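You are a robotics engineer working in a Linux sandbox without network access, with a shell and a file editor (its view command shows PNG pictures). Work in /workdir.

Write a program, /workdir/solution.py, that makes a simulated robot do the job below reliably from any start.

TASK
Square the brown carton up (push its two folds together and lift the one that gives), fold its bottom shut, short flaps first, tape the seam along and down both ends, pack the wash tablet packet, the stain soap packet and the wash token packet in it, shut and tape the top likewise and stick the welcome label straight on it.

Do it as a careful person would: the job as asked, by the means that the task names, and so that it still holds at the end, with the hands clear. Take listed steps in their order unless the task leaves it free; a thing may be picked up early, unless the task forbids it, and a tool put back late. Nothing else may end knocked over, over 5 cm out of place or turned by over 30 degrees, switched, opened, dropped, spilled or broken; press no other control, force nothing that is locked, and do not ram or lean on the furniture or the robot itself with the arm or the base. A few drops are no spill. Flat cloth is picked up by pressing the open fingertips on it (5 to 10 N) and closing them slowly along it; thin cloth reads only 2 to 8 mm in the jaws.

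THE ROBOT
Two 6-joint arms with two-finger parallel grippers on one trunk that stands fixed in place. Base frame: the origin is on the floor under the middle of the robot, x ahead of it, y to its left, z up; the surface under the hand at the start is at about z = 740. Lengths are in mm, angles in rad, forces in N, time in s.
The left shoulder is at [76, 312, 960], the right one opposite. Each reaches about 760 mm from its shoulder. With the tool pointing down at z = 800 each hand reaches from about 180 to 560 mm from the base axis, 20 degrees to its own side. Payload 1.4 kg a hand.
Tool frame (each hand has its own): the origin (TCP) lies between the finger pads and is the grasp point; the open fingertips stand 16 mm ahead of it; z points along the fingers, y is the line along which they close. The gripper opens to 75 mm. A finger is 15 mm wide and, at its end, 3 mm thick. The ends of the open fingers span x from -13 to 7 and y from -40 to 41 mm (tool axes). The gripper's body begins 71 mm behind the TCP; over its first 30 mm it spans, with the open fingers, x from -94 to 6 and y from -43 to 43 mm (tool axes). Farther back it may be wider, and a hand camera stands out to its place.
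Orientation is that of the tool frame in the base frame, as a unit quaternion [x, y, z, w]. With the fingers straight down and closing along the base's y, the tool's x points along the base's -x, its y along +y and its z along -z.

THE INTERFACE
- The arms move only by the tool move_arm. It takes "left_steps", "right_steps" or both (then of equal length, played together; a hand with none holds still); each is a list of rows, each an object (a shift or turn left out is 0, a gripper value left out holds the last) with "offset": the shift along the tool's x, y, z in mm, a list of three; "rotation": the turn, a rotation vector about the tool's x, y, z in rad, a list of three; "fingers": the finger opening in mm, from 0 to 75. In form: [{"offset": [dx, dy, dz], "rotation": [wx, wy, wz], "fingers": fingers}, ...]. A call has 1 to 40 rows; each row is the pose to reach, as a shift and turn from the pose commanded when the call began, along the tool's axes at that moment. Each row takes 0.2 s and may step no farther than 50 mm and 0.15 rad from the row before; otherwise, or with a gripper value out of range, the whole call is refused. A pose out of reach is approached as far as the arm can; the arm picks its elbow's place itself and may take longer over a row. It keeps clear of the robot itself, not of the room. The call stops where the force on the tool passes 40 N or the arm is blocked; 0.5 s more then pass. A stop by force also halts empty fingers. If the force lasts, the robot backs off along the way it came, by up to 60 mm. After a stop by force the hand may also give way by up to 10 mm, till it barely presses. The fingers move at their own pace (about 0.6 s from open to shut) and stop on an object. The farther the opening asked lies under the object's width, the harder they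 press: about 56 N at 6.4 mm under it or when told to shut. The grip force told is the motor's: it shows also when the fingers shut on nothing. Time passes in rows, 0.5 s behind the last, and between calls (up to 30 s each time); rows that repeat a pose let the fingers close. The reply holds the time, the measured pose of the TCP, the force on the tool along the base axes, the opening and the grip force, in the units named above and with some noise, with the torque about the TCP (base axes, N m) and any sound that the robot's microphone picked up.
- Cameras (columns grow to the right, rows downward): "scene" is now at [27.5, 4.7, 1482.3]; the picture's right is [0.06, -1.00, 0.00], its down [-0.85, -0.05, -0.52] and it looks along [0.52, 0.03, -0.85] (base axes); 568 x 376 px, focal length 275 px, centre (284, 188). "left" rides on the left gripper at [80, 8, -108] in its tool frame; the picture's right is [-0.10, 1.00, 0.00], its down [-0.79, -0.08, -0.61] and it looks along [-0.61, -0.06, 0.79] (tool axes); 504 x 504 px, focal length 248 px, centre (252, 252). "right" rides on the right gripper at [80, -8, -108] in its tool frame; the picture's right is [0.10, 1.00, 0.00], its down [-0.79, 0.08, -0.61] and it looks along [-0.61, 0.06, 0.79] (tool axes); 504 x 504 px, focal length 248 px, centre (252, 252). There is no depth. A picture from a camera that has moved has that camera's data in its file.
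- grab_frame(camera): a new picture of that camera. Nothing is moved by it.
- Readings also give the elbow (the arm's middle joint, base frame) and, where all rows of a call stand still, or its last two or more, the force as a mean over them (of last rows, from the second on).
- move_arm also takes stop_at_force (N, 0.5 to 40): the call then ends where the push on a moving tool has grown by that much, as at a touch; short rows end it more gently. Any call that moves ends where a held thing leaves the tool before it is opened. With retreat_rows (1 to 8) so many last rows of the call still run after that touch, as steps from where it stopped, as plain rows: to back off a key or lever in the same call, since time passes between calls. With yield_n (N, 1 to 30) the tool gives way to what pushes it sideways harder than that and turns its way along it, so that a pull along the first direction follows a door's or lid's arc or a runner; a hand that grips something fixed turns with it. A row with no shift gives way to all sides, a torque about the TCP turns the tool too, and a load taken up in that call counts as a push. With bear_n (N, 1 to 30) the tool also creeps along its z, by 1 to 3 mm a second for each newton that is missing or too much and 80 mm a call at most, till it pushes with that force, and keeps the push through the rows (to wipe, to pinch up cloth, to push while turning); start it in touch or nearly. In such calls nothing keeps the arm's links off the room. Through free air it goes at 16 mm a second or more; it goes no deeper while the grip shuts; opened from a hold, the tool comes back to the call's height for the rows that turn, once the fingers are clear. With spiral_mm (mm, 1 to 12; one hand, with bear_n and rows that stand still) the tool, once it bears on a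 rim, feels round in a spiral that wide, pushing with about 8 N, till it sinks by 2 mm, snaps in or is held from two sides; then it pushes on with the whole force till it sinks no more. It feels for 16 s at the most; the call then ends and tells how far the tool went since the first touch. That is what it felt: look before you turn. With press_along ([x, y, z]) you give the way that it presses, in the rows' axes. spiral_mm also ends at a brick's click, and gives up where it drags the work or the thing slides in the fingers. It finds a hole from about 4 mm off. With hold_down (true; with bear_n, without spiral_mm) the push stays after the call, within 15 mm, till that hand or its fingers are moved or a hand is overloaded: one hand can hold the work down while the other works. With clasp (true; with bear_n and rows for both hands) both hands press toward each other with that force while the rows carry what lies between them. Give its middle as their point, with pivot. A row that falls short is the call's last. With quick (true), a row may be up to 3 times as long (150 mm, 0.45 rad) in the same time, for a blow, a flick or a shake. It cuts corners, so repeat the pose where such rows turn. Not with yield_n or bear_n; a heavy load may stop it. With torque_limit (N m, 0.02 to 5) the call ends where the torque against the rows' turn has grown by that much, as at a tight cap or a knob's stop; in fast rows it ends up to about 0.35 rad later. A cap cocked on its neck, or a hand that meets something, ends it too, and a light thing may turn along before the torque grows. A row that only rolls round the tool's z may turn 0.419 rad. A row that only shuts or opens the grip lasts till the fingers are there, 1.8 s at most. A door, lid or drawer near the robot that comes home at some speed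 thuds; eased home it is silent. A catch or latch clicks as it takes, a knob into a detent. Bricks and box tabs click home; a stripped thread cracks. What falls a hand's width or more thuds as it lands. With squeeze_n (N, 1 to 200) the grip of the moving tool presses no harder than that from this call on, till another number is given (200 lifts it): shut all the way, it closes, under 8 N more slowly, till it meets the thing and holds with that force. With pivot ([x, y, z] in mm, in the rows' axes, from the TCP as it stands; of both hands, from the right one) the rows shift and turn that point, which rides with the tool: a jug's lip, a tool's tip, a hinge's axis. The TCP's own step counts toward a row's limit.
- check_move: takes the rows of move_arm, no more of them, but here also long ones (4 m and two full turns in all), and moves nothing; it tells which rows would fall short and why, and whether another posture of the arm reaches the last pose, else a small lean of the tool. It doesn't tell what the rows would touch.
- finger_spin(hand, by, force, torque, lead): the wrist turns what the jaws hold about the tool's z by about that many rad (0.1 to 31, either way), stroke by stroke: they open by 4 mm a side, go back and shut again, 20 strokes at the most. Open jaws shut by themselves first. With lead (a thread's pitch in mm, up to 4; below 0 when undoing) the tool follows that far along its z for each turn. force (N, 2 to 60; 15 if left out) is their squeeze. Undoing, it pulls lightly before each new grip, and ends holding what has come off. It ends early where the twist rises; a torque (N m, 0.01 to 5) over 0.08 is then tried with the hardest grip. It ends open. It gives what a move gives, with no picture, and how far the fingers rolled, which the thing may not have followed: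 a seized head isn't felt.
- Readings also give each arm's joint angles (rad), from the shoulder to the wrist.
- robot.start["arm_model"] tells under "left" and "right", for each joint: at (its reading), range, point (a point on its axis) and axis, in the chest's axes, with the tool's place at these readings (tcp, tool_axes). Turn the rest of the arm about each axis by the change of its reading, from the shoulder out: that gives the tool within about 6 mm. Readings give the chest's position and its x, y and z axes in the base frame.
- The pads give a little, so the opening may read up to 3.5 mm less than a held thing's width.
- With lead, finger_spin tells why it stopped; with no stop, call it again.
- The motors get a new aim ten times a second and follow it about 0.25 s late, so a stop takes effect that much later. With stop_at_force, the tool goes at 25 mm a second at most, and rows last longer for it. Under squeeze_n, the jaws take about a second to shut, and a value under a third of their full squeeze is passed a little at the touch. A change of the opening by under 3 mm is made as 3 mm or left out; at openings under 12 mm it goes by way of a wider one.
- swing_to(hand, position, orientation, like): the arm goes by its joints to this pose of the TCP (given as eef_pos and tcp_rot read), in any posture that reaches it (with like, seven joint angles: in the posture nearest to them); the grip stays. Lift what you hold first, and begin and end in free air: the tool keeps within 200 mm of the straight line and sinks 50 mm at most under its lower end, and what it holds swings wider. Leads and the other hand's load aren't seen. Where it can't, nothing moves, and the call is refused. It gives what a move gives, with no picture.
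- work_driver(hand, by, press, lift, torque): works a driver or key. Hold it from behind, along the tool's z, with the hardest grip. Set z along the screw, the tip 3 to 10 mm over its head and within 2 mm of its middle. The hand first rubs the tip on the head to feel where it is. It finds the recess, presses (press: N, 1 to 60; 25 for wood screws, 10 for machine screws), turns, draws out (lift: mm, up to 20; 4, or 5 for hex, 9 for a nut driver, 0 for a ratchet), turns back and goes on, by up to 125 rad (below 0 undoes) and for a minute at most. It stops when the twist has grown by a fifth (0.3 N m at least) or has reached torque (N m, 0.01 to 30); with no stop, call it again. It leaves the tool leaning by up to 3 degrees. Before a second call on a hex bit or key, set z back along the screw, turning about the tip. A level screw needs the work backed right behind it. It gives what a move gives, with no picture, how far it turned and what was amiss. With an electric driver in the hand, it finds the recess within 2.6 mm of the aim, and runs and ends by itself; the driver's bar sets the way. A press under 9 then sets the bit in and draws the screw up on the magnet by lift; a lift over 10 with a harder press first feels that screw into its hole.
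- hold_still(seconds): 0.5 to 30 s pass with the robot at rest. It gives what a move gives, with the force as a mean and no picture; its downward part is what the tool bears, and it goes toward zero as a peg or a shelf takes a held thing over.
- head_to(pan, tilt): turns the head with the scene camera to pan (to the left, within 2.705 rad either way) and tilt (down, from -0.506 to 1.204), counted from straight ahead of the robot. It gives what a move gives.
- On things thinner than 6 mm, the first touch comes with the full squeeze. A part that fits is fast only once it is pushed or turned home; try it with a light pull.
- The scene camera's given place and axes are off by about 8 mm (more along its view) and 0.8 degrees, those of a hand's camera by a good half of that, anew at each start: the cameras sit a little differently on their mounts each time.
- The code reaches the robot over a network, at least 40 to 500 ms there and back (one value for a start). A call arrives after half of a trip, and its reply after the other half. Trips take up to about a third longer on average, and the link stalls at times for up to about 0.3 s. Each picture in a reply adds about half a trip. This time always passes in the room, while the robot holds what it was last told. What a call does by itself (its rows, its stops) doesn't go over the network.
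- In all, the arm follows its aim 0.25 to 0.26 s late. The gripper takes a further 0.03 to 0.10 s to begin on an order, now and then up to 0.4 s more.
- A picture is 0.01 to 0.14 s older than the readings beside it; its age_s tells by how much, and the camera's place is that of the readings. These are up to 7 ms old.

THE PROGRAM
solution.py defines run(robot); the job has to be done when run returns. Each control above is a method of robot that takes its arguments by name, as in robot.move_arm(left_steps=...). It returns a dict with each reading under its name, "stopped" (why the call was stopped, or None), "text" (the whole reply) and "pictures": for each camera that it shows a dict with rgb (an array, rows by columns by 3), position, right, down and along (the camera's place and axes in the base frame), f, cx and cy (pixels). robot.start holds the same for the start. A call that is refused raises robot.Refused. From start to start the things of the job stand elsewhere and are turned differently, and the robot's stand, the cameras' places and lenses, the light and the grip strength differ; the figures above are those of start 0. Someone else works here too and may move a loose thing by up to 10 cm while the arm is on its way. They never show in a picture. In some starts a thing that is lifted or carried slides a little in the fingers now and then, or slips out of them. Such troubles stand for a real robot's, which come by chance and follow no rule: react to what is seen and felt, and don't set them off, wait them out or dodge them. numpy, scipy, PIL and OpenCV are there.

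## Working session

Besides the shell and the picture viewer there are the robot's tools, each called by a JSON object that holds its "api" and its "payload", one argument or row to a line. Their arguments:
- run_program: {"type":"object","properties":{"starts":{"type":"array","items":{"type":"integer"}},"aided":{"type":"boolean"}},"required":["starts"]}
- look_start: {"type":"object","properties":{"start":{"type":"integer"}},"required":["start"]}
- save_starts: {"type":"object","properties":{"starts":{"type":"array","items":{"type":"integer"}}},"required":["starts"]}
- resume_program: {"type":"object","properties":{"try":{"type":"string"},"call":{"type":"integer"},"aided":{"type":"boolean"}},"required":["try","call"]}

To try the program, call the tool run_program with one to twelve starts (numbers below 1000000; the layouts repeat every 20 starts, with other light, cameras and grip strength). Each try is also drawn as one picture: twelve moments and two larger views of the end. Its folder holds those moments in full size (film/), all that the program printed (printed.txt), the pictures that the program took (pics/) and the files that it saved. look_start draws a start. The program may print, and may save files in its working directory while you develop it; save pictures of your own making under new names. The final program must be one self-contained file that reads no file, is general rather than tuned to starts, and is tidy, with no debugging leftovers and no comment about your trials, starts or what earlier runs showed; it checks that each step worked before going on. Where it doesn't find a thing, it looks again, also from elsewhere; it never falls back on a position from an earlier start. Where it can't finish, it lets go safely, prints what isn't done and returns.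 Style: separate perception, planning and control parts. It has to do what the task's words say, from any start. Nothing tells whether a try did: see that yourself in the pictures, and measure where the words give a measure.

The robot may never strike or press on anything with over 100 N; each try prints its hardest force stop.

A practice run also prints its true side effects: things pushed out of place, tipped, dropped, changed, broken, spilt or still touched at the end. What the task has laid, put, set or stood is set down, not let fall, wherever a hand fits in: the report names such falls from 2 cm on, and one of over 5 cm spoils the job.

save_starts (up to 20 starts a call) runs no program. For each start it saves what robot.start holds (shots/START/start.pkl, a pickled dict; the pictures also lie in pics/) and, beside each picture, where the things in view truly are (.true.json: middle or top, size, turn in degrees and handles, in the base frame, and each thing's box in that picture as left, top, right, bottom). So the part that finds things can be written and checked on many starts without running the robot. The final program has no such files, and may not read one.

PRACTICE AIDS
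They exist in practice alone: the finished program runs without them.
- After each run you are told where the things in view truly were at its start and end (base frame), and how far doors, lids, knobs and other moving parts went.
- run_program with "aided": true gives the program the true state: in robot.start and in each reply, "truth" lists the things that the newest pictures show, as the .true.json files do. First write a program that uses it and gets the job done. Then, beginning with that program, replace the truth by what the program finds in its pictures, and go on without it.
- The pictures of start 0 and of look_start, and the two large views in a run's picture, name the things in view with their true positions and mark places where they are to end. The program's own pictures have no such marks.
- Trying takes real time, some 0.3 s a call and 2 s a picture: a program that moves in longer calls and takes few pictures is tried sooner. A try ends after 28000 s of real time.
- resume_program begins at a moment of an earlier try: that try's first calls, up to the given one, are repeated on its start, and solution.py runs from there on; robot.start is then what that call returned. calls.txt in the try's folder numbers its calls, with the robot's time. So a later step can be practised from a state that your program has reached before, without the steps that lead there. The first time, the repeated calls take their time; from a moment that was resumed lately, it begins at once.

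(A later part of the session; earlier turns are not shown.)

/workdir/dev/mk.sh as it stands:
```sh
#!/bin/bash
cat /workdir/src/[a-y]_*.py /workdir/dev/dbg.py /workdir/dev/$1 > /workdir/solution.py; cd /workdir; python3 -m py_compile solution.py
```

{"api": "run_program", "payload": {
  "starts": [10,11,13,14],
  "aided": true
}}

```text
start 10: the program ran to its end; ended at 1440 s after 983 calls; force stops 0; side effects: wc gun is still touched; picture: runs/090_start10/film.png
truly, at the start (base frame, mm): wash tablet packet middle [522.0, 213.0, 758.0], turned -114.0 degrees; brown carton inside top [450.0, -30.0, 818.0], turned -90.0 degrees; stain soap packet middle [630.0, 168.0, 755.0], turned 88.0 degrees; wash token packet middle [678.0, 66.0, 755.0], turned 59.0 degrees; welcome label middle [590.0, -385.0, 815.0], turned -90.0 degrees; brown carton back bottom flap middle [406.0, -180.0, 751.0], turned to 0.0 degrees (shut 90.0, open 0.0); brown carton front bottom flap middle [406.0, -30.0, 742.0], turned to 0.0 degrees (shut 90.0, open 0.0); brown carton left bottom flap middle [410.0, 5.0, 748.0], turned to 0.0 degrees (shut 90.0, open 0.0); brown carton back wall middle [495.0, -180.0, 751.0], turned to 178.0 degrees (shut 90.0, open 0.0); brown carton left wall middle [495.0, 5.0, 748.0], turned to 2.0 degrees (shut 90.0, open 0.0); brown carton back top flap middle [584.0, -180.0, 751.0], turned to 0.0 degrees (shut 90.0, open 0.0); brown carton front top flap middle [584.0, -30.0, 742.0], turned to 0.0 degrees (shut 90.0, open 0.0); brown carton left top flap middle [580.0, 5.0, 748.0], turned to 0.0 degrees (shut 90.0, open 0.0)
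truly, at the end (base frame, mm): brown carton middle [373.0, -19.0, 866.0], turned -26.0 degrees; wash tablet packet middle [520.0, 248.0, 758.0], turned -82.0 degrees; brown carton inside top [406.0, 50.0, 911.0], turned -26.0 degrees; stain soap packet middle [365.0, 357.0, 755.0], turned 88.0 degrees; wash token packet middle [448.0, 379.0, 757.0], turned 26.0 degrees; welcome label middle [590.0, -385.0, 815.0], turned -90.0 degrees; red tape gun middle [335.0, -431.0, 1085.0], turned 167.0 degrees; brown carton back bottom flap middle [428.0, 82.0, 917.0], turned to 90.3 degrees (shut 90.0, open 0.0); brown carton back wall middle [445.0, 117.0, 866.0], turned to 92.6 degrees (shut 90.0, open 0.0); brown carton left bottom flap middle [342.0, 79.0, 913.0], turned to 90.3 degrees (shut 90.0, open 0.0); brown carton left wall middle [308.0, 97.0, 866.0], turned to 87.4 degrees (shut 90.0, open 0.0); label feeder middle [616.0, -385.0, 777.0], turned -90.0 degrees; brown carton front bottom flap middle [389.0, 15.0, 917.0], turned to 90.2 degrees (shut 90.0, open 0.0)
truly, parts that move: brown carton back bottom flap turns from 90 (shut) to 0 (open) degrees: 0 at the start, 0 to 90.3 on the way, 90.3 at the end; brown carton front bottom flap turns from 90 (shut) to 0 (open) degrees: 0 at the start, -0.4 to 90.3 on the way, 90.2 at the end; brown carton left bottom flap turns from 90 (shut) to 0 (open) degrees: 0 at the start, -0.6 to 161.3 on the way, 90.3 at the end; brown carton back wall turns from 90 (shut) to 0 (open) degrees: 178 at the start, 45 to 178 on the way, 92.6 at the end; brown carton left wall turns from 90 (shut) to 0 (open) degrees: 2 at the start, 2 to 135 on the way, 87.4 at the end; brown carton back top flap turns from 90 (shut) to 0 (open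) degrees: 0 at the start, -1 to 2.2 on the way, 1.1 at the end; brown carton front top flap turns from 90 (shut) to 0 (open) degrees: 0 at the start, -0.2 to 4.2 on the way, 0.9 at the end; brown carton left top flap turns from 90 (shut) to 0 (open) degrees: 0 at the start, 0 to 4.5 on the way, 1.3 at the end
Trouble (square the carton up): the carton does not open.
Trouble (square the carton up): the carton does not open.
Trouble (tape the bottom): the carton gave way under the tape gun.
Trouble (tape the bottom): a move ended early: right hand out of reach, approached as far as the arm can: row 7 (row 7: the arm would meet the other arm; short by 4.0 mm and 0.0 rad).
Trouble (tape the bottom): a move was refused: row 1 steps farther than a row can; nothing moved.
Trouble (tape the bottom): a move was refused: row 1 steps farther than a row can; nothing moved.
Trouble (clear the hands): a move was refused: row 1 steps farther than a row can; nothing moved.
Not done: tape the bottom

start 11: the program ran to its end; ended at 145 s after 85 calls; force stops 0; side effects: none; picture: runs/090_start11/film.png
truly, at the start (base frame, mm): brown carton middle [404.0, 8.0, 742.0], turned -83.0 degrees; wash tablet packet middle [559.0, 221.0, 758.0], turned -11.0 degrees; brown carton inside top [360.0, 2.0, 818.0], turned -83.0 degrees; stain soap packet middle [412.0, 208.0, 755.0], turned 120.0 degrees; wash token packet middle [583.0, 114.0, 755.0], turned -42.0 degrees; welcome label middle [376.0, -319.0, 815.0], turned -84.0 degrees; brown carton back bottom flap middle [335.0, -152.0, 751.0], turned to 0.0 degrees (shut 90.0, open 0.0); brown carton back wall middle [423.0, -141.0, 751.0], turned to 178.0 degrees (shut 90.0, open 0.0); brown carton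 front bottom flap middle [316.0, -4.0, 742.0], turned to 0.0 degrees (shut 90.0, open 0.0); label feeder middle [402.0, -316.0, 777.0], turned -84.0 degrees; brown carton left bottom flap middle [316.0, 32.0, 748.0], turned to 0.0 degrees (shut 90.0, open 0.0); brown carton left wall middle [400.0, 42.0, 748.0], turned to 2.0 degrees (shut 90.0, open 0.0); brown carton back top flap middle [512.0, -130.0, 751.0], turned to 0.0 degrees (shut 90.0, open 0.0); brown carton left top flap middle [484.0, 53.0, 748.0], turned to 0.0 degrees (shut 90.0, open 0.0); brown carton front top flap middle [492.0, 19.0, 742.0], turned to 0.0 degrees (shut 90.0, open 0.0)
truly, at the end (base frame, mm): brown carton middle [404.0, 8.0, 742.0], turned -83.0 degrees; wash tablet packet middle [542.0, 219.0, 758.0], turned -85.0 degrees; brown carton inside top [360.0, 2.0, 818.0], turned -83.0 degrees; stain soap packet middle [486.0, 335.0, 755.0], turned 119.0 degrees; wash token packet middle [583.0, 114.0, 755.0], turned -42.0 degrees; welcome label middle [376.0, -319.0, 815.0], turned -84.0 degrees; brown carton left top flap middle [484.0, 53.0, 748.0], turned to 0.0 degrees (shut 90.0, open 0.0); brown carton front top flap middle [492.0, 19.0, 742.0], turned to 0.0 degrees (shut 90.0, open 0.0); brown carton left wall middle [400.0, 42.0, 748.0], turned to 2.0 degrees (shut 90.0, open 0.0); leaflet middle [757.0, 56.0, 873.0], turned -96.0 degrees; brown carton left bottom flap middle [316.0, 32.0, 748.0], turned to 0.0 degrees (shut 90.0, open 0.0); brown carton front bottom flap middle [316.0, -4.0, 742.0], turned to 0.0 degrees (shut 90.0, open 0.0); label feeder middle [402.0, -316.0, 777.0], turned -84.0 degrees; brown carton back top flap middle [512.0, -130.0, 751.0],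 turned to 0.0 degrees (shut 90.0, open 0.0); red tape gun middle [499.0, -513.0, 769.0], turned 2.0 degrees; brown carton back wall middle [423.0, -141.0, 751.0], turned to 178.0 degrees (shut 90.0, open 0.0)
truly, parts that move: brown carton back bottom flap turns from 90 (shut) to 0 (open) degrees: 0 at the start, 0 to 0 on the way, 0 at the end; brown carton back wall turns from 90 (shut) to 0 (open) degrees: 178 at the start, 178 to 178 on the way, 178 at the end; brown carton front bottom flap turns from 90 (shut) to 0 (open) degrees: 0 at the start, 0 to 0 on the way, 0 at the end; brown carton left bottom flap turns from 90 (shut) to 0 (open) degrees: 0 at the start, 0 to 0 on the way, 0 at the end; brown carton left wall turns from 90 (shut) to 0 (open) degrees: 2 at the start, 2 to 2 on the way, 2 at the end; brown carton back top flap turns from 90 (shut) to 0 (open) degrees: 0 at the start, 0 to 0 on the way, 0 at the end; brown carton left top flap turns from 90 (shut) to 0 (open) degrees: 0 at the start, 0 to 0 on the way, 0 at the end; brown carton front top flap turns from 90 (shut) to 0 (open) degrees: 0 at the start, 0 to 0 on the way, 0 at the end

start 13: the program ran to its end; ended at 927 s after 545 calls; force stops 0; side effects: wc gun is still touched; picture: runs/090_start13/film.png
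truly, at the start (base frame, mm): wash tablet packet middle [501.0, 210.0, 758.0], turned 169.0 degrees; brown carton inside top [412.0, 18.0, 818.0], turned -124.0 degrees; stain soap packet middle [384.0, 290.0, 755.0], turned 44.0 degrees; wash token packet middle [620.0, 72.0, 755.0], turned -12.0 degrees; welcome label middle [617.0, -336.0, 815.0], turned -84.0 degrees; brown carton back bottom flap middle [291.0, -82.0, 751.0], turned to 0.0 degrees (shut 90.0, open 0.0); brown carton back wall middle [365.0, -131.0, 751.0], turned to 178.0 degrees (shut 90.0, open 0.0); brown carton back top flap middle [438.0, -181.0, 751.0], turned to 0.0 degrees (shut 90.0, open 0.0); brown carton front bottom flap middle [375.0, 42.0, 742.0], turned to 0.0 degrees (shut 90.0, open 0.0); brown carton left bottom flap middle [398.0, 69.0, 748.0], turned to 0.0 degrees (shut 90.0, open 0.0); brown carton left wall middle [469.0, 21.0, 748.0], turned to 2.0 degrees (shut 90.0, open 0.0); brown carton front top flap middle [522.0, -58.0, 742.0], turned to 0.0 degrees (shut 90.0, open 0.0); brown carton left top flap middle [539.0, -26.0, 748.0], turned to 0.0 degrees (shut 90.0, open 0.0)
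truly, at the end (base frame, mm): brown carton middle [526.0, -123.0, 866.0], turned 47.0 degrees; wash tablet packet middle [516.0, 216.0, 758.0], turned -101.0 degrees; brown carton inside top [470.0, -71.0, 911.0], turned 47.0 degrees; stain soap packet middle [356.0, 356.0, 755.0], turned 45.0 degrees; wash token packet middle [475.0, 398.0, 755.0], turned -15.0 degrees; welcome label middle [617.0, -336.0, 815.0], turned -84.0 degrees; red tape gun middle [327.0, -429.0, 1089.0], turned 166.0 degrees; brown carton left bottom flap middle [423.0, -124.0, 912.0], turned to 91.6 degrees (shut 90.0, open 0.0); brown carton left wall middle [396.0, -151.0, 866.0], turned to 87.4 degrees (shut 90.0, open 0.0); brown carton front bottom flap middle [513.0, -111.0, 951.0], turned to 28.7 degrees (shut 90.0, open 0.0); brown carton back bottom flap middle [440.0, -35.0, 940.0], turned to 53.3 degrees (shut 90.0, open 0.0); brown carton left top flap middle [396.0, -150.0, 782.0], turned to 1.2 degrees (shut 90.0, open 0.0)
truly, parts that move: brown carton back bottom flap turns from 90 (shut) to 0 (open) degrees: 0 at the start, -0.8 to 90.5 on the way, 53.3 at the end; brown carton back wall turns from 90 (shut) to 0 (open) degrees: 178 at the start, 45 to 178 on the way, 92.6 at the end; brown carton back top flap turns from 90 (shut) to 0 (open) degrees: 0 at the start, -1.3 to 2.3 on the way, 1.3 at the end; brown carton front bottom flap turns from 90 (shut) to 0 (open) degrees: 0 at the start, -0.2 to 70 on the way, 28.7 at the end; brown carton left bottom flap turns from 90 (shut) to 0 (open) degrees: 0 at the start, -0.9 to 164.1 on the way, 91.6 at the end; brown carton left wall turns from 90 (shut) to 0 (open) degrees: 2 at the start, 2 to 135 on the way, 87.4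 at the end; brown carton front top flap turns from 90 (shut) to 0 (open) degrees: 0 at the start, -1.6 to 7.6 on the way, -1.6 at the end; brown carton left top flap turns from 90 (shut) to 0 (open) degrees: 0 at the start, 0 to 5.3 on the way, 1.2 at the end
Trouble (fold the bottom shut): a long flap has not stayed bent.
Trouble (tape the bottom): a move ended early: right hand out of reach, approached as far as the arm can: row 8 (row 8: the arm would meet the other arm; short by 8.0 mm and 0.0 rad).
Trouble (tape the bottom): a move was refused: row 1 steps farther than a row can; nothing moved.
Trouble (tape the bottom): a move was refused: row 1 steps farther than a row can; nothing moved.
Trouble (tape the bottom): a move was refused: row 1 steps farther than a row can; nothing moved.
Trouble (clear the hands): a move was refused: row 1 steps farther than a row can; nothing moved.
Not done: tape the bottom

start 14: the program ran to its end; ended at 866 s after 556 calls; force stops 0; side effects: wc gun is still touched; picture: runs/090_start14/film.png
truly, at the start (base frame, mm): brown carton middle [347.0, -61.0, 742.0], turned -85.0 degrees; wash tablet packet middle [373.0, 198.0, 758.0], turned 111.0 degrees; brown carton inside top [303.0, -65.0, 818.0], turned -85.0 degrees; stain soap packet middle [559.0, 298.0, 755.0], turned -155.0 degrees; wash token packet middle [264.0, 206.0, 755.0], turned 177.0 degrees; welcome label middle [557.0, -359.0, 815.0], turned -92.0 degrees; brown carton back bottom flap middle [273.0, -219.0, 751.0], turned to 0.0 degrees (shut 90.0, open 0.0); brown carton back wall middle [361.0, -210.0, 751.0], turned to 178.0 degrees (shut 90.0, open 0.0); brown carton front bottom flap middle [259.0, -69.0, 742.0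], turned to 0.0 degrees (shut 90.0, open 0.0); brown carton left bottom flap middle [259.0, -34.0, 748.0], turned to 0.0 degrees (shut 90.0, open 0.0); brown carton left wall middle [344.0, -26.0, 748.0], turned to 2.0 degrees (shut 90.0, open 0.0); brown carton back top flap middle [450.0, -202.0, 751.0], turned to 0.0 degrees (shut 90.0, open 0.0); brown carton front top flap middle [436.0, -53.0, 742.0], turned to 0.0 degrees (shut 90.0, open 0.0); brown carton left top flap middle [428.0, -18.0, 748.0], turned to 0.0 degrees (shut 90.0, open 0.0); label feeder middle [583.0, -360.0, 777.0], turned -92.0 degrees; leaflet middle [708.0, -3.0, 873.0], turned -86.0 degrees
truly, at the end (base frame, mm): brown carton middle [363.0, 10.0, 866.0], turned -25.0 degrees; wash tablet packet middle [506.0, 375.0, 758.0], turned 126.0 degrees; brown carton inside top [396.0, 79.0, 911.0], turned -25.0 degrees; stain soap packet middle [509.0, 259.0, 755.0], turned -168.0 degrees; wash token packet middle [290.0, 357.0, 755.0], turned 177.0 degrees; welcome label middle [557.0, -359.0, 815.0], turned -92.0 degrees; red tape gun middle [325.0, -431.0, 1090.0], turned 166.0 degrees; brown carton back bottom flap middle [421.0, 118.0, 940.0], turned to 53.5 degrees (shut 90.0, open 0.0); brown carton back wall middle [434.0, 146.0, 866.0], turned to 92.6 degrees (shut 90.0, open 0.0); brown carton left bottom flap middle [331.0, 108.0, 911.0], turned to 93.4 degrees (shut 90.0, open 0.0); brown carton left wall middle [297.0, 126.0, 866.0], turned to 87.4 degrees (shut 90.0, open 0.0); label feeder middle [583.0, -360.0, 777.0], turned -92.0 degrees; brown carton front bottom flap middle [370.0, 24.0, 952.0], turned to 24.4 degrees (shut 90.0, open 0.0); brown carton right bottom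 flap middle [466.0, 48.0, 912.0], turned to 91.7 degrees (shut 90.0, open 0.0); brown carton back top flap middle [434.0, 145.0, 778.0], turned to 1.9 degrees (shut 90.0, open 0.0)
truly, parts that move: brown carton back bottom flap turns from 90 (shut) to 0 (open) degrees: 0 at the start, -0.4 to 90.6 on the way, 53.5 at the end; brown carton back wall turns from 90 (shut) to 0 (open) degrees: 178 at the start, 45 to 178 on the way, 92.6 at the end; brown carton front bottom flap turns from 90 (shut) to 0 (open) degrees: 0 at the start, -0.4 to 71.1 on the way, 24.4 at the end; brown carton left bottom flap turns from 90 (shut) to 0 (open) degrees: 0 at the start, -0.4 to 164.1 on the way, 93.4 at the end; brown carton left wall turns from 90 (shut) to 0 (open) degrees: 2 at the start, 2 to 135 on the way, 87.4 at the end; brown carton back top flap turns from 90 (shut) to 0 (open) degrees: 0 at the start, -1 to 2.3 on the way, 1.9 at the end; brown carton front top flap turns from 90 (shut) to 0 (open) degrees: 0 at the start, -1 to 3.5 on the way, -1 at the end; brown carton left top flap turns from 90 (shut) to 0 (open) degrees: 0 at the start, 0 to 4.3 on the way, 1.2 at the end
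Trouble (stand the carton up): the carton did not stand up.
Trouble (tape the bottom): a move ended early: right hand out of reach, approached as far as the arm can: row 9 (row 9: the arm would meet the other arm; short by 7.0 mm and 0.0 rad).
Trouble (tape the bottom): a move was refused: row 1 steps farther than a row can; nothing moved.
Trouble (tape the bottom): a move was refused: row 1 steps farther than a row can; nothing moved.
Trouble (tape the bottom): a move was refused: row 1 steps farther than a row can; nothing moved.
Trouble (clear the hands): a move was refused: row 1 steps farther than a row can; nothing moved.
Not done: tape the bottom
```

```bash
cd /workdir; ls runs | tail -8; wc -l src/*.py; cat dev/l.sh; cat dev/go.sh
```

```text
086_start12
087_start12
088_start12
089_start12
090_start10
090_start11
090_start13
090_start14
   147 src/a_geometry.py
   130 src/b_arm.py
   137 src/c_things.py
   181 src/d_outlines.py
    72 src/e_calibration.py
   190 src/f_finders.py
    53 src/g_checks.py
   237 src/h_planning.py
   262 src/i_moves.py
   114 src/j_stations.py
   199 src/m_control.py
    78 src/n_stroke.py
    94 src/p_eyes.py
   111 src/r_job.py
   308 src/s_carton.py
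    61 src/t_packets.py
    92 src/u_tape.py
    88 src/v_label.py
    76 src/w_run.py
  2630 total
#!/bin/bash
# l.sh [regex] [run glob]: log of the latest run
R=$(ls -d /workdir/runs/${2:-*} | tail -1); grep -E "${1:-.}" $R/log.txt | grep -v -E '^\s+[~^]+$' | cut -c1-${W:-190}; cp $R/film.png /tmp/f.png
#!/bin/bash
# go.sh [number of steps] [experiment file]: development build
cd /workdir/dev; (cat extra.py $2; echo "STOP[0]=${1:-None}") > x0.py; ./mk.sh x0.py
```

```bash
cd /workdir/runs; for d in 090*; do echo $d; ls -la --time-style=full-iso $d | head -5; wc -l $d/log.txt; done; grep -n -A25 "FAIL" 090_start11/log.txt | cut -c1-220 | head -50
```

```text
090_start10
total 7656
drwxr-xr-x   4 agent agent    4096 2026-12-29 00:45:12.368425835 +0000 .
drwxr-xr-x 107 agent agent    4096 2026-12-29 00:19:53.560370324 +0000 ..
-rw-r--r--   1 agent agent   21230 1970-01-01 00:00:00.000000000 +0000 calls.txt
-rw-r--r--   1 agent agent   11129 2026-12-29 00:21:13.357270916 +0000 ck_1-find_49.pkl
1802 090_start10/log.txt
090_start11
total 1900
drwxr-xr-x   4 agent agent    4096 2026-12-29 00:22:27.208375940 +0000 .
drwxr-xr-x 107 agent agent    4096 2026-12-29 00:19:53.560370324 +0000 ..
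-rw-r--r--   1 agent agent    1703 1970-01-01 00:00:00.000000000 +0000 calls.txt
-rw-r--r--   1 agent agent   10819 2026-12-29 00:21:08.221984932 +0000 ck_1-find_49.pkl
94 090_start11/log.txt
090_start13
total 5140
drwxr-xr-x   4 agent agent    4096 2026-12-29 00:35:32.308404634 +0000 .
drwxr-xr-x 107 agent agent    4096 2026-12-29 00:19:53.560370324 +0000 ..
-rw-r--r--   1 agent agent   11442 1970-01-01 00:00:00.000000000 +0000 calls.txt
-rw-r--r--   1 agent agent   10558 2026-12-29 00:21:13.856559626 +0000 ck_1-find_49.pkl
982 090_start13/log.txt
090_start14
total 5236
drwxr-xr-x   4 agent agent    4096 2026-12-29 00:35:19.936404182 +0000 .
drwxr-xr-x 107 agent agent    4096 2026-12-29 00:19:53.560370324 +0000 ..
-rw-r--r--   1 agent agent   11698 1970-01-01 00:00:00.000000000 +0000 calls.txt
-rw-r--r--   1 agent agent   10846 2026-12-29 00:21:12.440911931 +0000 ck_1-find_49.pkl
940 090_start14/log.txt
80:FAIL make room   File "solution.py", line 2781, in g
81-    r=f(s,*a)
82-  File "solution.py", line 1977, in carry_low
83-    path = self.approach(thing, plan, thing.opening)[arm]
84-           ~~~~~~~~~~~~~^^^^^^^^^^^^^^^^^^^^^^^^^^^^
85-  File "solution.py", line 1987, in approach
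86-    paths = plan(pose)
87-  File "solution.py", line 1975, in plan
88-    return self.ways([carrying_move(arm, thing, self.low_route(thing, spot))], HERE, thing)
89-                                                ~~~~~~~~~~~~~~^^^^^^^^^^^^^
90-  File "solution.py", line 1927, in low_route
91-    way = shift(0, 0, 48) @ slide_route(thing, start, goal, self.around(thing, *PACKETS, *[self.carton] * self.carton.flat()), scene.table, 20)
92-                                                                                          ~~~~~~~~~~~~~~^~~~~~~~~~~~~~~~~~~~
93-TypeError: can't multiply sequence by non-int of type 'numpy.bool'
94-
```

```bash
cd /workdir/src; cat b_arm.py m_control.py
```

```text
# ======================================================================================================================
# Models: the arms
# ======================================================================================================================

DOWN = turn(EY, np.pi)
TIP = shift(0, 0, 16)                       # the fingertips in the tool frame
WRIST = np.array([-44, 0, -166.3])          # where the last two axes meet, in the tool frame
UPPER_ARM, FOREARM, FOREARM_BEND, WRIST_LINK = 264.0, np.hypot(245, 60), np.arctan2(60, 245), 74.0
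JOINT_LOW = np.array([-2.583, -1.536, 0.035, -1.536, 0.035, -2.059])
JOINT_HIGH = np.array([3.019, 2.059, 3.054, 1.536, 3.107, 2.059])
JOINT_STIFFNESS = np.array([80, 80, 80, 10, 10, 10]) * 1000.0      # N mm / rad
OPEN = 75.0
NOTHING = np.zeros((0, 4))


def joint_margin(q):
    """How far (rad) a posture is from the joints' stops, from stretching the elbow and from folding the hand to the arm."""
    return np.min([np.minimum(q - JOINT_LOW, JOINT_HIGH - q).min(-1), (q[..., 2] - FOREARM_BEND - 0.25) / 2,
                   3.7 - q[..., 2] - q[..., 3]], 0)


def within_limits(q, margin=0.02):
    q = np.clip(q, JOINT_LOW + margin, JOINT_HIGH - margin)
    q[..., 2] = np.maximum(q[..., 2], FOREARM_BEND + 0.15 + 3 * margin)
    return q


def finger_balls(opening):
    """Points on the two wedge-shaped fingers, in the tool frame."""
    level, back, thick = [-45, -42, -32, -27, -20, -5, 16], [-98, -98, -68, -58, -45, -28, -7], [36, 34, 28, 25, 20, 10, 3]
    rows = []
    for z in (16, 8, 0, -8, -17, -26, -34, -42):
        x0, t = np.interp(z, level, back), np.interp(z, level, thick)
        for x in np.linspace(x0, 7, int((7 - x0) / 20) + 2):
            rows += [(x, s * (opening / 2 + y), z, 0) for s in (-1, 1) for y in ((0, t) if opening > 8 else (t,))]
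    return np.array(rows)


class Arm:
    """One arm: where its links lie for given joint readings, and what is known of its present state."""
    holding, grip = None, HERE      # the thing in its fingers, and the tool's pose in that thing's frame

    def __init__(self, name):
        self.name, self.side = name, 1 if name == "left" else -1
        self.base, self.zero = shift(60, 300 * self.side, 960), np.zeros(6)     # zero: true joint angles less readings
        self.camera = np.eye(4)                                                 # the hand's camera in the tool frame
        self.q, self.width, self.other = np.zeros(6), OPEN, None

    def links(self, q):
        """Frames at the six joints and at the TCP."""
        s, q = self.side, np.moveaxis(q + self.zero, -1, 0)
        steps = [self.base @ turn(EZ, -s * q[0]), shift(20, 0, 0) @ turn(EY, q[1]),
                 shift(0, 0, UPPER_ARM) @ turn(EY, q[2] - np.pi / 2), shift(245, 0, 60) @ turn(EY, q[3] - np.pi / 2),
                 shift(0, 0, -WRIST_LINK) @ turn(EX, s * (q[4] - np.pi / 2)), turn(EZ, s * q[5]), DOWN @ shift(-WRIST)]
        return list(itertools.accumulate(steps, np.matmul))

    def pose(self, q=None):
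        return self.links(self.q if q is None else q)[-1]

    def tip(self):
        return place(self.pose() @ TIP)

    def joints(self, T):
        """Joint readings for tool poses; the elbow is stretched where the arm is too short."""
        T = inv(self.base) @ T
        w = carry(T, WRIST)
        azimuth = np.arctan2(w[..., 1], w[..., 0])
        R = turn(EZ, -azimuth) @ T @ DOWN
        sway = np.arcsin(np.clip(-R[..., 1, 2], -1, 1))
        pitch, roll = np.arctan2(R[..., 0, 2], R[..., 2, 2]), np.arctan2(R[..., 1, 0], R[..., 1, 1])
        out = np.hypot(w[..., 0], w[..., 1]) - 20 + WRIST_LINK * np.sin(pitch)
        up = w[..., 2] + WRIST_LINK * np.cos(pitch)
        bend = np.arccos(np.clip((out ** 2 + up ** 2 - UPPER_ARM ** 2 - FOREARM ** 2) / (2 * UPPER_ARM * FOREARM), -1, 1))
        shoulder = np.arctan2(out, up) - np.arctan2(FOREARM * np.sin(bend), UPPER_ARM + FOREARM * np.cos(bend))
        elbow, s = bend + FOREARM_BEND, self.side
        return np.stack([-s * azimuth, shoulder, elbow, wrap(pitch + np.pi - shoulder - elbow),
                         s * sway + np.pi / 2, s * roll], -1) - self.zero

    def emptied(self):
        """Whether what it should hold has slipped out of its fingers."""
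        return self.holding is not None and self.width < self.holding.width - 7

    def margin(self, T):
        return joint_margin(self.joints(T))

    def strain(self, q, force, at):
        """By how much the soft joints give while the tool point `at` exerts the force."""
        links, s = self.links(q), self.side
        axes = np.stack([L[..., :3, :3] @ a for L, a in zip(links, [-s * EZ, EY, EY, EY, s * EX, s * EZ])], -2)
        levers = carry(links[6], at)[..., None, :] - np.stack([place(L) for L in links[:6]], -2)
        return np.sum(axes * np.cross(levers, np.asarray(force, float)[..., None, :]), -1) / JOINT_STIFFNESS

    def sag(self, q):
        """By how much the joints give under the weight of what the hand holds."""
        return self.strain(q, self.holding.weight * EZ, place(inv(self.grip))) if self.holding else 0.0

    def pressing(self, T, force, at=place(TIP)):
        """The command under which the arm rests at T while its tool point `at` exerts the force."""
        q = self.joints(T)
        return self.pose(q + self.strain(q, force, at))

    def hand_balls(self, opening=None, load=None):
        """Fingers, rack, motor, camera and load as rows of x, y, z, radius in the tool frame."""
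        opening = self.width if opening is None else opening
        if load is None:
            load = carry_balls(inv(self.grip), self.holding.hull()) if self.holding else NOTHING
        half = 31 + 0.375 * opening
        rack = [(x, y, -58, 16) for x in np.linspace(-82, -9, 4) for y in np.linspace(-half, half, 5)]
        body = [(x, y, -86, 16) for x in (-78, -44, -10) for y in (-26, 0, 26)]
        motor = [(-44, 0, z, 31) for z in np.linspace(-100, -170, 4)]
        camera = [(x, 8 * self.side, z, r) for x, z, r in ((84, -120, 22), (56, -112, 14), (32, -104, 14), (10, -100, 14))]
        return np.r_[finger_balls(opening), rack + body + motor + camera, load]

    def balls(self, q=None, hand=None):
        """Hand, wrist and forearm in a posture, as balls in the base frame."""
        links = self.links(self.q if q is None else q)
        forearm = np.array([(x, 0, 60 * min(1, x / 70), 36) for x in (0, 60, 120, 180, 245)])
        wrist = np.array([(0, 0, 0, 42), (35, 0, -40, 34), (50, 0, -74, 33), (78, 0, -74, 33)], float)
        return np.concatenate([carry_balls(links[6], self.hand_balls() if hand is None else hand),
                               carry_balls(links[3], wrist), carry_balls(links[2], forearm)], -2)

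    def hiding(self):
        """Balls that cover all of the arm that may be in a camera's way."""
        links, balls = self.links(self.q), self.balls()
        upper = np.array([(0, 0, z, 44) for z in np.linspace(-20, UPPER_ARM, 8)])
        fore = np.array([(x, 0, 60 * min(1, x / 70), 40) for x in (30, 90, 150, 210)])
        balls[:, 3] = np.maximum(balls[:, 3] + 4, 11)
        return np.r_[balls, carry_balls(links[1], upper), carry_balls(links[2], fore)]


# ======================================================================================================================
# Control
# ======================================================================================================================


def in_rows(paths, step, spin):
    """Cut paths of equal length into rows no longer than a step and a spin."""
    gaps = [gap_between(path[:-1], path[1:]) for path in paths.values()]
    time = np.r_[0, np.cumsum(np.max([np.maximum(d / step, a / spin) for d, a in gaps], 0) + 1e-6)]
    long = np.flatnonzero(np.diff(time) > 1)
    corners = np.unique(np.r_[0, long, long + 1, len(time) - 1])
    ticks = np.concatenate([np.linspace(time[a], time[b], int(np.ceil(time[b] - time[a])) + 1)[1:]
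                            for a, b in zip(corners, corners[1:])])
    at = np.interp(ticks, time, np.arange(len(time)))
    leg = np.minimum(at.astype(int), len(time) - 2)
    return {arm: blend(path[leg], path[leg + 1], at - leg) for arm, path in paths.items()}


class Control:
    """Moves the two arms and takes pictures. Poses are true ones; the robot is told them in its own terms."""

    def __init__(self, robot, scene):
        self.robot, self.scene = robot, scene
        self.left, self.right = self.arms = Arm("left"), Arm("right")
        self.left.other, self.right.other = self.right, self.left
        self.nominal = {arm: Arm(arm.name) for arm in self.arms}    # the arms as the robot believes them to be
        self.scene_camera = None                                    # its true pose, once that is known
        self.unsure = set(self.arms)                                # arms whose command is known only roughly
        self.halted, self.sounds = None, []
        self.note(robot.start)
        self.told = {arm: self.read_joints(arm) for arm in self.arms}       # the postures last commanded
        for arm, nominal in self.nominal.items():
            arm.camera = nominal.camera = inv(nominal.pose(self.told[arm])) @ told_pose(robot.start["pictures"][arm.name])

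    def note(self, reply):
        self.reply = reply
        self.sounds += [str(value) for key, value in reply.items() if "heard" in key or "sound" in key]
        for arm in self.arms:
            arm.q, arm.width = self.read_joints(arm), reply[arm.name + "_width"]

    def read_joints(self, arm):
        T = shift(self.reply[arm.name + "_eef_pos"])
        T[:3, :3] = Rotation.from_quat(self.reply[arm.name + "_tcp_rot"]).as_matrix()
        return self.nominal[arm].joints(T)

    def meant(self, arm):
        """The posture that the last command should give in free air."""
        return self.told[arm] - arm.sag(self.told[arm])

    def aim(self, arm):
        return arm.pose(self.meant(arm))

    def view(self, arm=None):
        """A new picture of a hand's camera, or of the scene camera."""
        name = arm.name if arm else "scene"
        picture = self.robot.grab_frame(camera=name)["pictures"][name]
        pose = told_pose(picture) if self.scene_camera is None else self.scene_camera
        if arm:
            arm.q = self.nominal[arm].joints(told_pose(picture) @ inv(self.nominal[arm].camera))
            pose = arm.pose() @ arm.camera
        return View(picture, pose, np.concatenate([a.hiding() for a in self.arms]))

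    def play(self, rows, fingers=None, **options):
        """Send rows of poses ({arm: poses}, of equal length). Returns how many were done before any halt.

        `fingers` gives for an arm an opening, or a first and a last one.
        """
        postures = {arm: arm.joints(poses) for arm, poses in rows.items()}
        postures = {arm: within_limits(q + arm.sag(q)) for arm, q in postures.items()}
        count = len(next(iter(rows.values())))
        for first in range(0, count, 40):
            steps = {}
            for arm, q in postures.items():
                relative = inv(self.nominal[arm].pose(self.told[arm])) @ self.nominal[arm].pose(q[first:first + 40])
                steps[arm.name + "_steps"] = [dict(offset=p.tolist(), rotation=w.tolist())
                                              for p, w in zip(place(relative), rotvec(relative))]
                if fingers and arm in fingers:
                    ramp = np.linspace(*np.broadcast_to(fingers[arm], 2), count + 1)[1 + first:]
                    for row, opening in zip(steps[arm.name + "_steps"], ramp):
                        row["fingers"] = float(opening)
            strain = {arm: self.told[arm] - arm.q for arm in rows}
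            try:
                self.note(self.robot.move_arm(**steps, **options))
            except self.robot.Refused as refusal:
                raise Trouble("a move was refused: %s" % refusal) from None
            self.halted = self.reply["stopped"] or next(("%s: %s" % item for item in self.reply.items() if "out of reach" in item[0]), None)
            if self.reply["stopped"]:
                self.told.update({arm: arm.q for arm in rows})
            elif self.halted:
                self.told.update({arm: arm.q + strain[arm] for arm in rows})
                self.unsure |= set(rows)
            if self.halted:
                return first + int(re.findall(r"row (\d+)", self.halted + " row 1")[0]) - 1
            self.told.update({arm: q[first:first + 40][-1] for arm, q in postures.items()})
        return count

    def follow(self, paths, step=20.0, spin=0.1, fingers=None, **options):
        """Go straight from pose to pose ({arm: pose or poses}), the hands in step with each other."""
        for _ in range(8):
            rows = in_rows({arm: np.r_[self.aim(arm)[None], np.reshape(path, (-1, 4, 4))] for arm, path in paths.items()}, step, spin)
            done = self.play(rows, fingers, **options)
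            if not self.halted or "stop_at_force" in options:
                return
            if "left the tool" not in self.halted or any(arm.holding for arm in paths):
                break
            paths = {arm: poses[done:] for arm, poses in rows.items()}      # empty fingers that brush card can seem to lose it
            fingers = fingers and {arm: np.ravel(opening)[-1] for arm, opening in fingers.items()}
        raise Trouble("a move ended early: " + self.halted)

    def grip(self, arms, opening, **options):
        self.play({arm: self.aim(arm)[None] for arm in arms}, dict.fromkeys(arms, opening), **options)

    def lift(self, arms, by=50.0):
        """Stop pressing and go straight up."""
        self.follow({arm: shift(0, 0, np.array([6, by])) @ arm.pose() for arm in arms}, 12)

    def restate(self, arm):
        """Tell a hand in free air its pose outright, if a call that fell short has left its command in doubt."""
        if arm in self.unsure:
            q = within_limits(self.told[arm], 0.05)
            self.told[arm], T = q, self.nominal[arm].pose(q)
            with contextlib.suppress(self.robot.Refused):
                self.note(self.robot.swing_to(hand=arm.name, position=place(T).tolist(), like=np.insert(q, 2, 0).tolist(),
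                                              orientation=Rotation.from_matrix(T[:3, :3]).as_quat().tolist()))
                self.unsure.discard(arm)

    def travel(self, arm, goal, opening=None, without=(), step=40.0):
        """Bring a hand to a pose through free air, round whatever is in the way."""
        q = arm.joints(goal)
        if joint_margin(q) < -0.02:
            raise Trouble("a place is out of the %s hand's reach" % arm.name)
        hand = arm.hand_balls() if opening is None else np.r_[arm.hand_balls(max(opening, arm.width)), finger_balls(min(opening, arm.width))]
        for room in (22, 35, 50):
            self.restate(arm)
            way = route(arm, arm.q, q, hand, self.scene.blocks(without), arm.other.hiding(), room)
            postures = [np.linspace(a, b, int(np.abs(b - a).max() / 0.05) + 2)[1:] for a, b in zip(way, way[1:])]
            try:
                return self.follow({arm: arm.pose(np.concatenate(postures))}, step, 0.13 * step / 40, None if opening is None else {arm: opening})
            except Trouble:
                if room == 50 or "out of reach" not in (self.halted or ""):
                    raise

    def corrected(self, arm, goal, gain=1.0):
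        """The command that should bring a hand to a pose under the load that it bears now."""
        return arm.pose(within_limits(self.meant(arm) + gain * (arm.joints(goal) - arm.q)))

    def lag(self, arm):
        return np.linalg.norm(place(self.aim(arm) @ TIP) - arm.tip())

    def settle(self, goals, within=1.5):
        """Take up the sag and friction of the joints, so that the hands reach the given poses."""
        for _ in range(3):
            if all(np.linalg.norm(place(T @ TIP) - arm.tip()) < within for arm, T in goals.items()):
                break
            self.follow({arm: self.corrected(arm, T) for arm, T in goals.items()})

    def trace(self, paths, hold=None, stride=12.0, limit=75.0, point=place(TIP)):
        """Make the hands keep to their paths against a load, each step starting from where they have truly got.

        Hands in `hold` are kept at a pose meanwhile. Returns the way that is left when the load stops them.
        """
        dense = {arm: np.concatenate([blend(a, b, np.linspace(0, 1, 20)) for a, b in zip(path, path[1:])])
                 for arm, path in paths.items()}
        spots = {arm: carry(path, point) for arm, path in dense.items()}
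        way = np.r_[0, np.cumsum(np.max([np.linalg.norm(np.diff(p, axis=0), axis=1) for p in spots.values()], 0))]
        done = 0.0
        for _ in range(int(way[-1] / stride) * 2 + 8):
            window = np.flatnonzero((way >= done - stride) & (way <= done + 3 * stride))
            done = min(way[window[np.linalg.norm(p[window] - carry(arm.pose(), point), axis=1).argmin()]]
                       for arm, p in spots.items())
            if done > way[-1] - 3 or max(self.lag(arm) for arm in paths) > limit:
                break
            ahead = np.searchsorted(way, min(done + stride, way[-1]) - 1e-6)
            goals = {arm: path[ahead] for arm, path in dense.items()} | (hold or {})
            self.follow({arm: self.corrected(arm, T) for arm, T in goals.items()}, step=7)
        return way[-1] - done


class Contact:
    """Leads a tool point from pose to pose while it bears on something, and learns what the stiffness model misses."""

    def __init__(self, arm, point=place(TIP)):
        self.arm, self.point = arm, point
        self.trim, self.goal, self.normal = np.zeros(6), None, None

    def at(self):
        return carry(self.arm.pose(), self.point)

    def command(self, goal, force=np.zeros(3)):
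        arm, q = self.arm, self.arm.joints(goal)
        self.goal, self.normal = goal, unit(force + 1e-9) * np.any(force)
        return arm.pose(q + arm.strain(q, force, self.point) + self.trim)

    def learn(self, gain=0.6):
        """Trim the next commands by what the last one has missed, except in the direction of the force."""
        along = self.normal * ((self.at() - carry(self.goal, self.point)) @ self.normal)
        self.trim = np.clip(self.trim + gain * (self.arm.joints(shift(along) @ self.goal) - self.arm.q), -0.12, 0.12)
```

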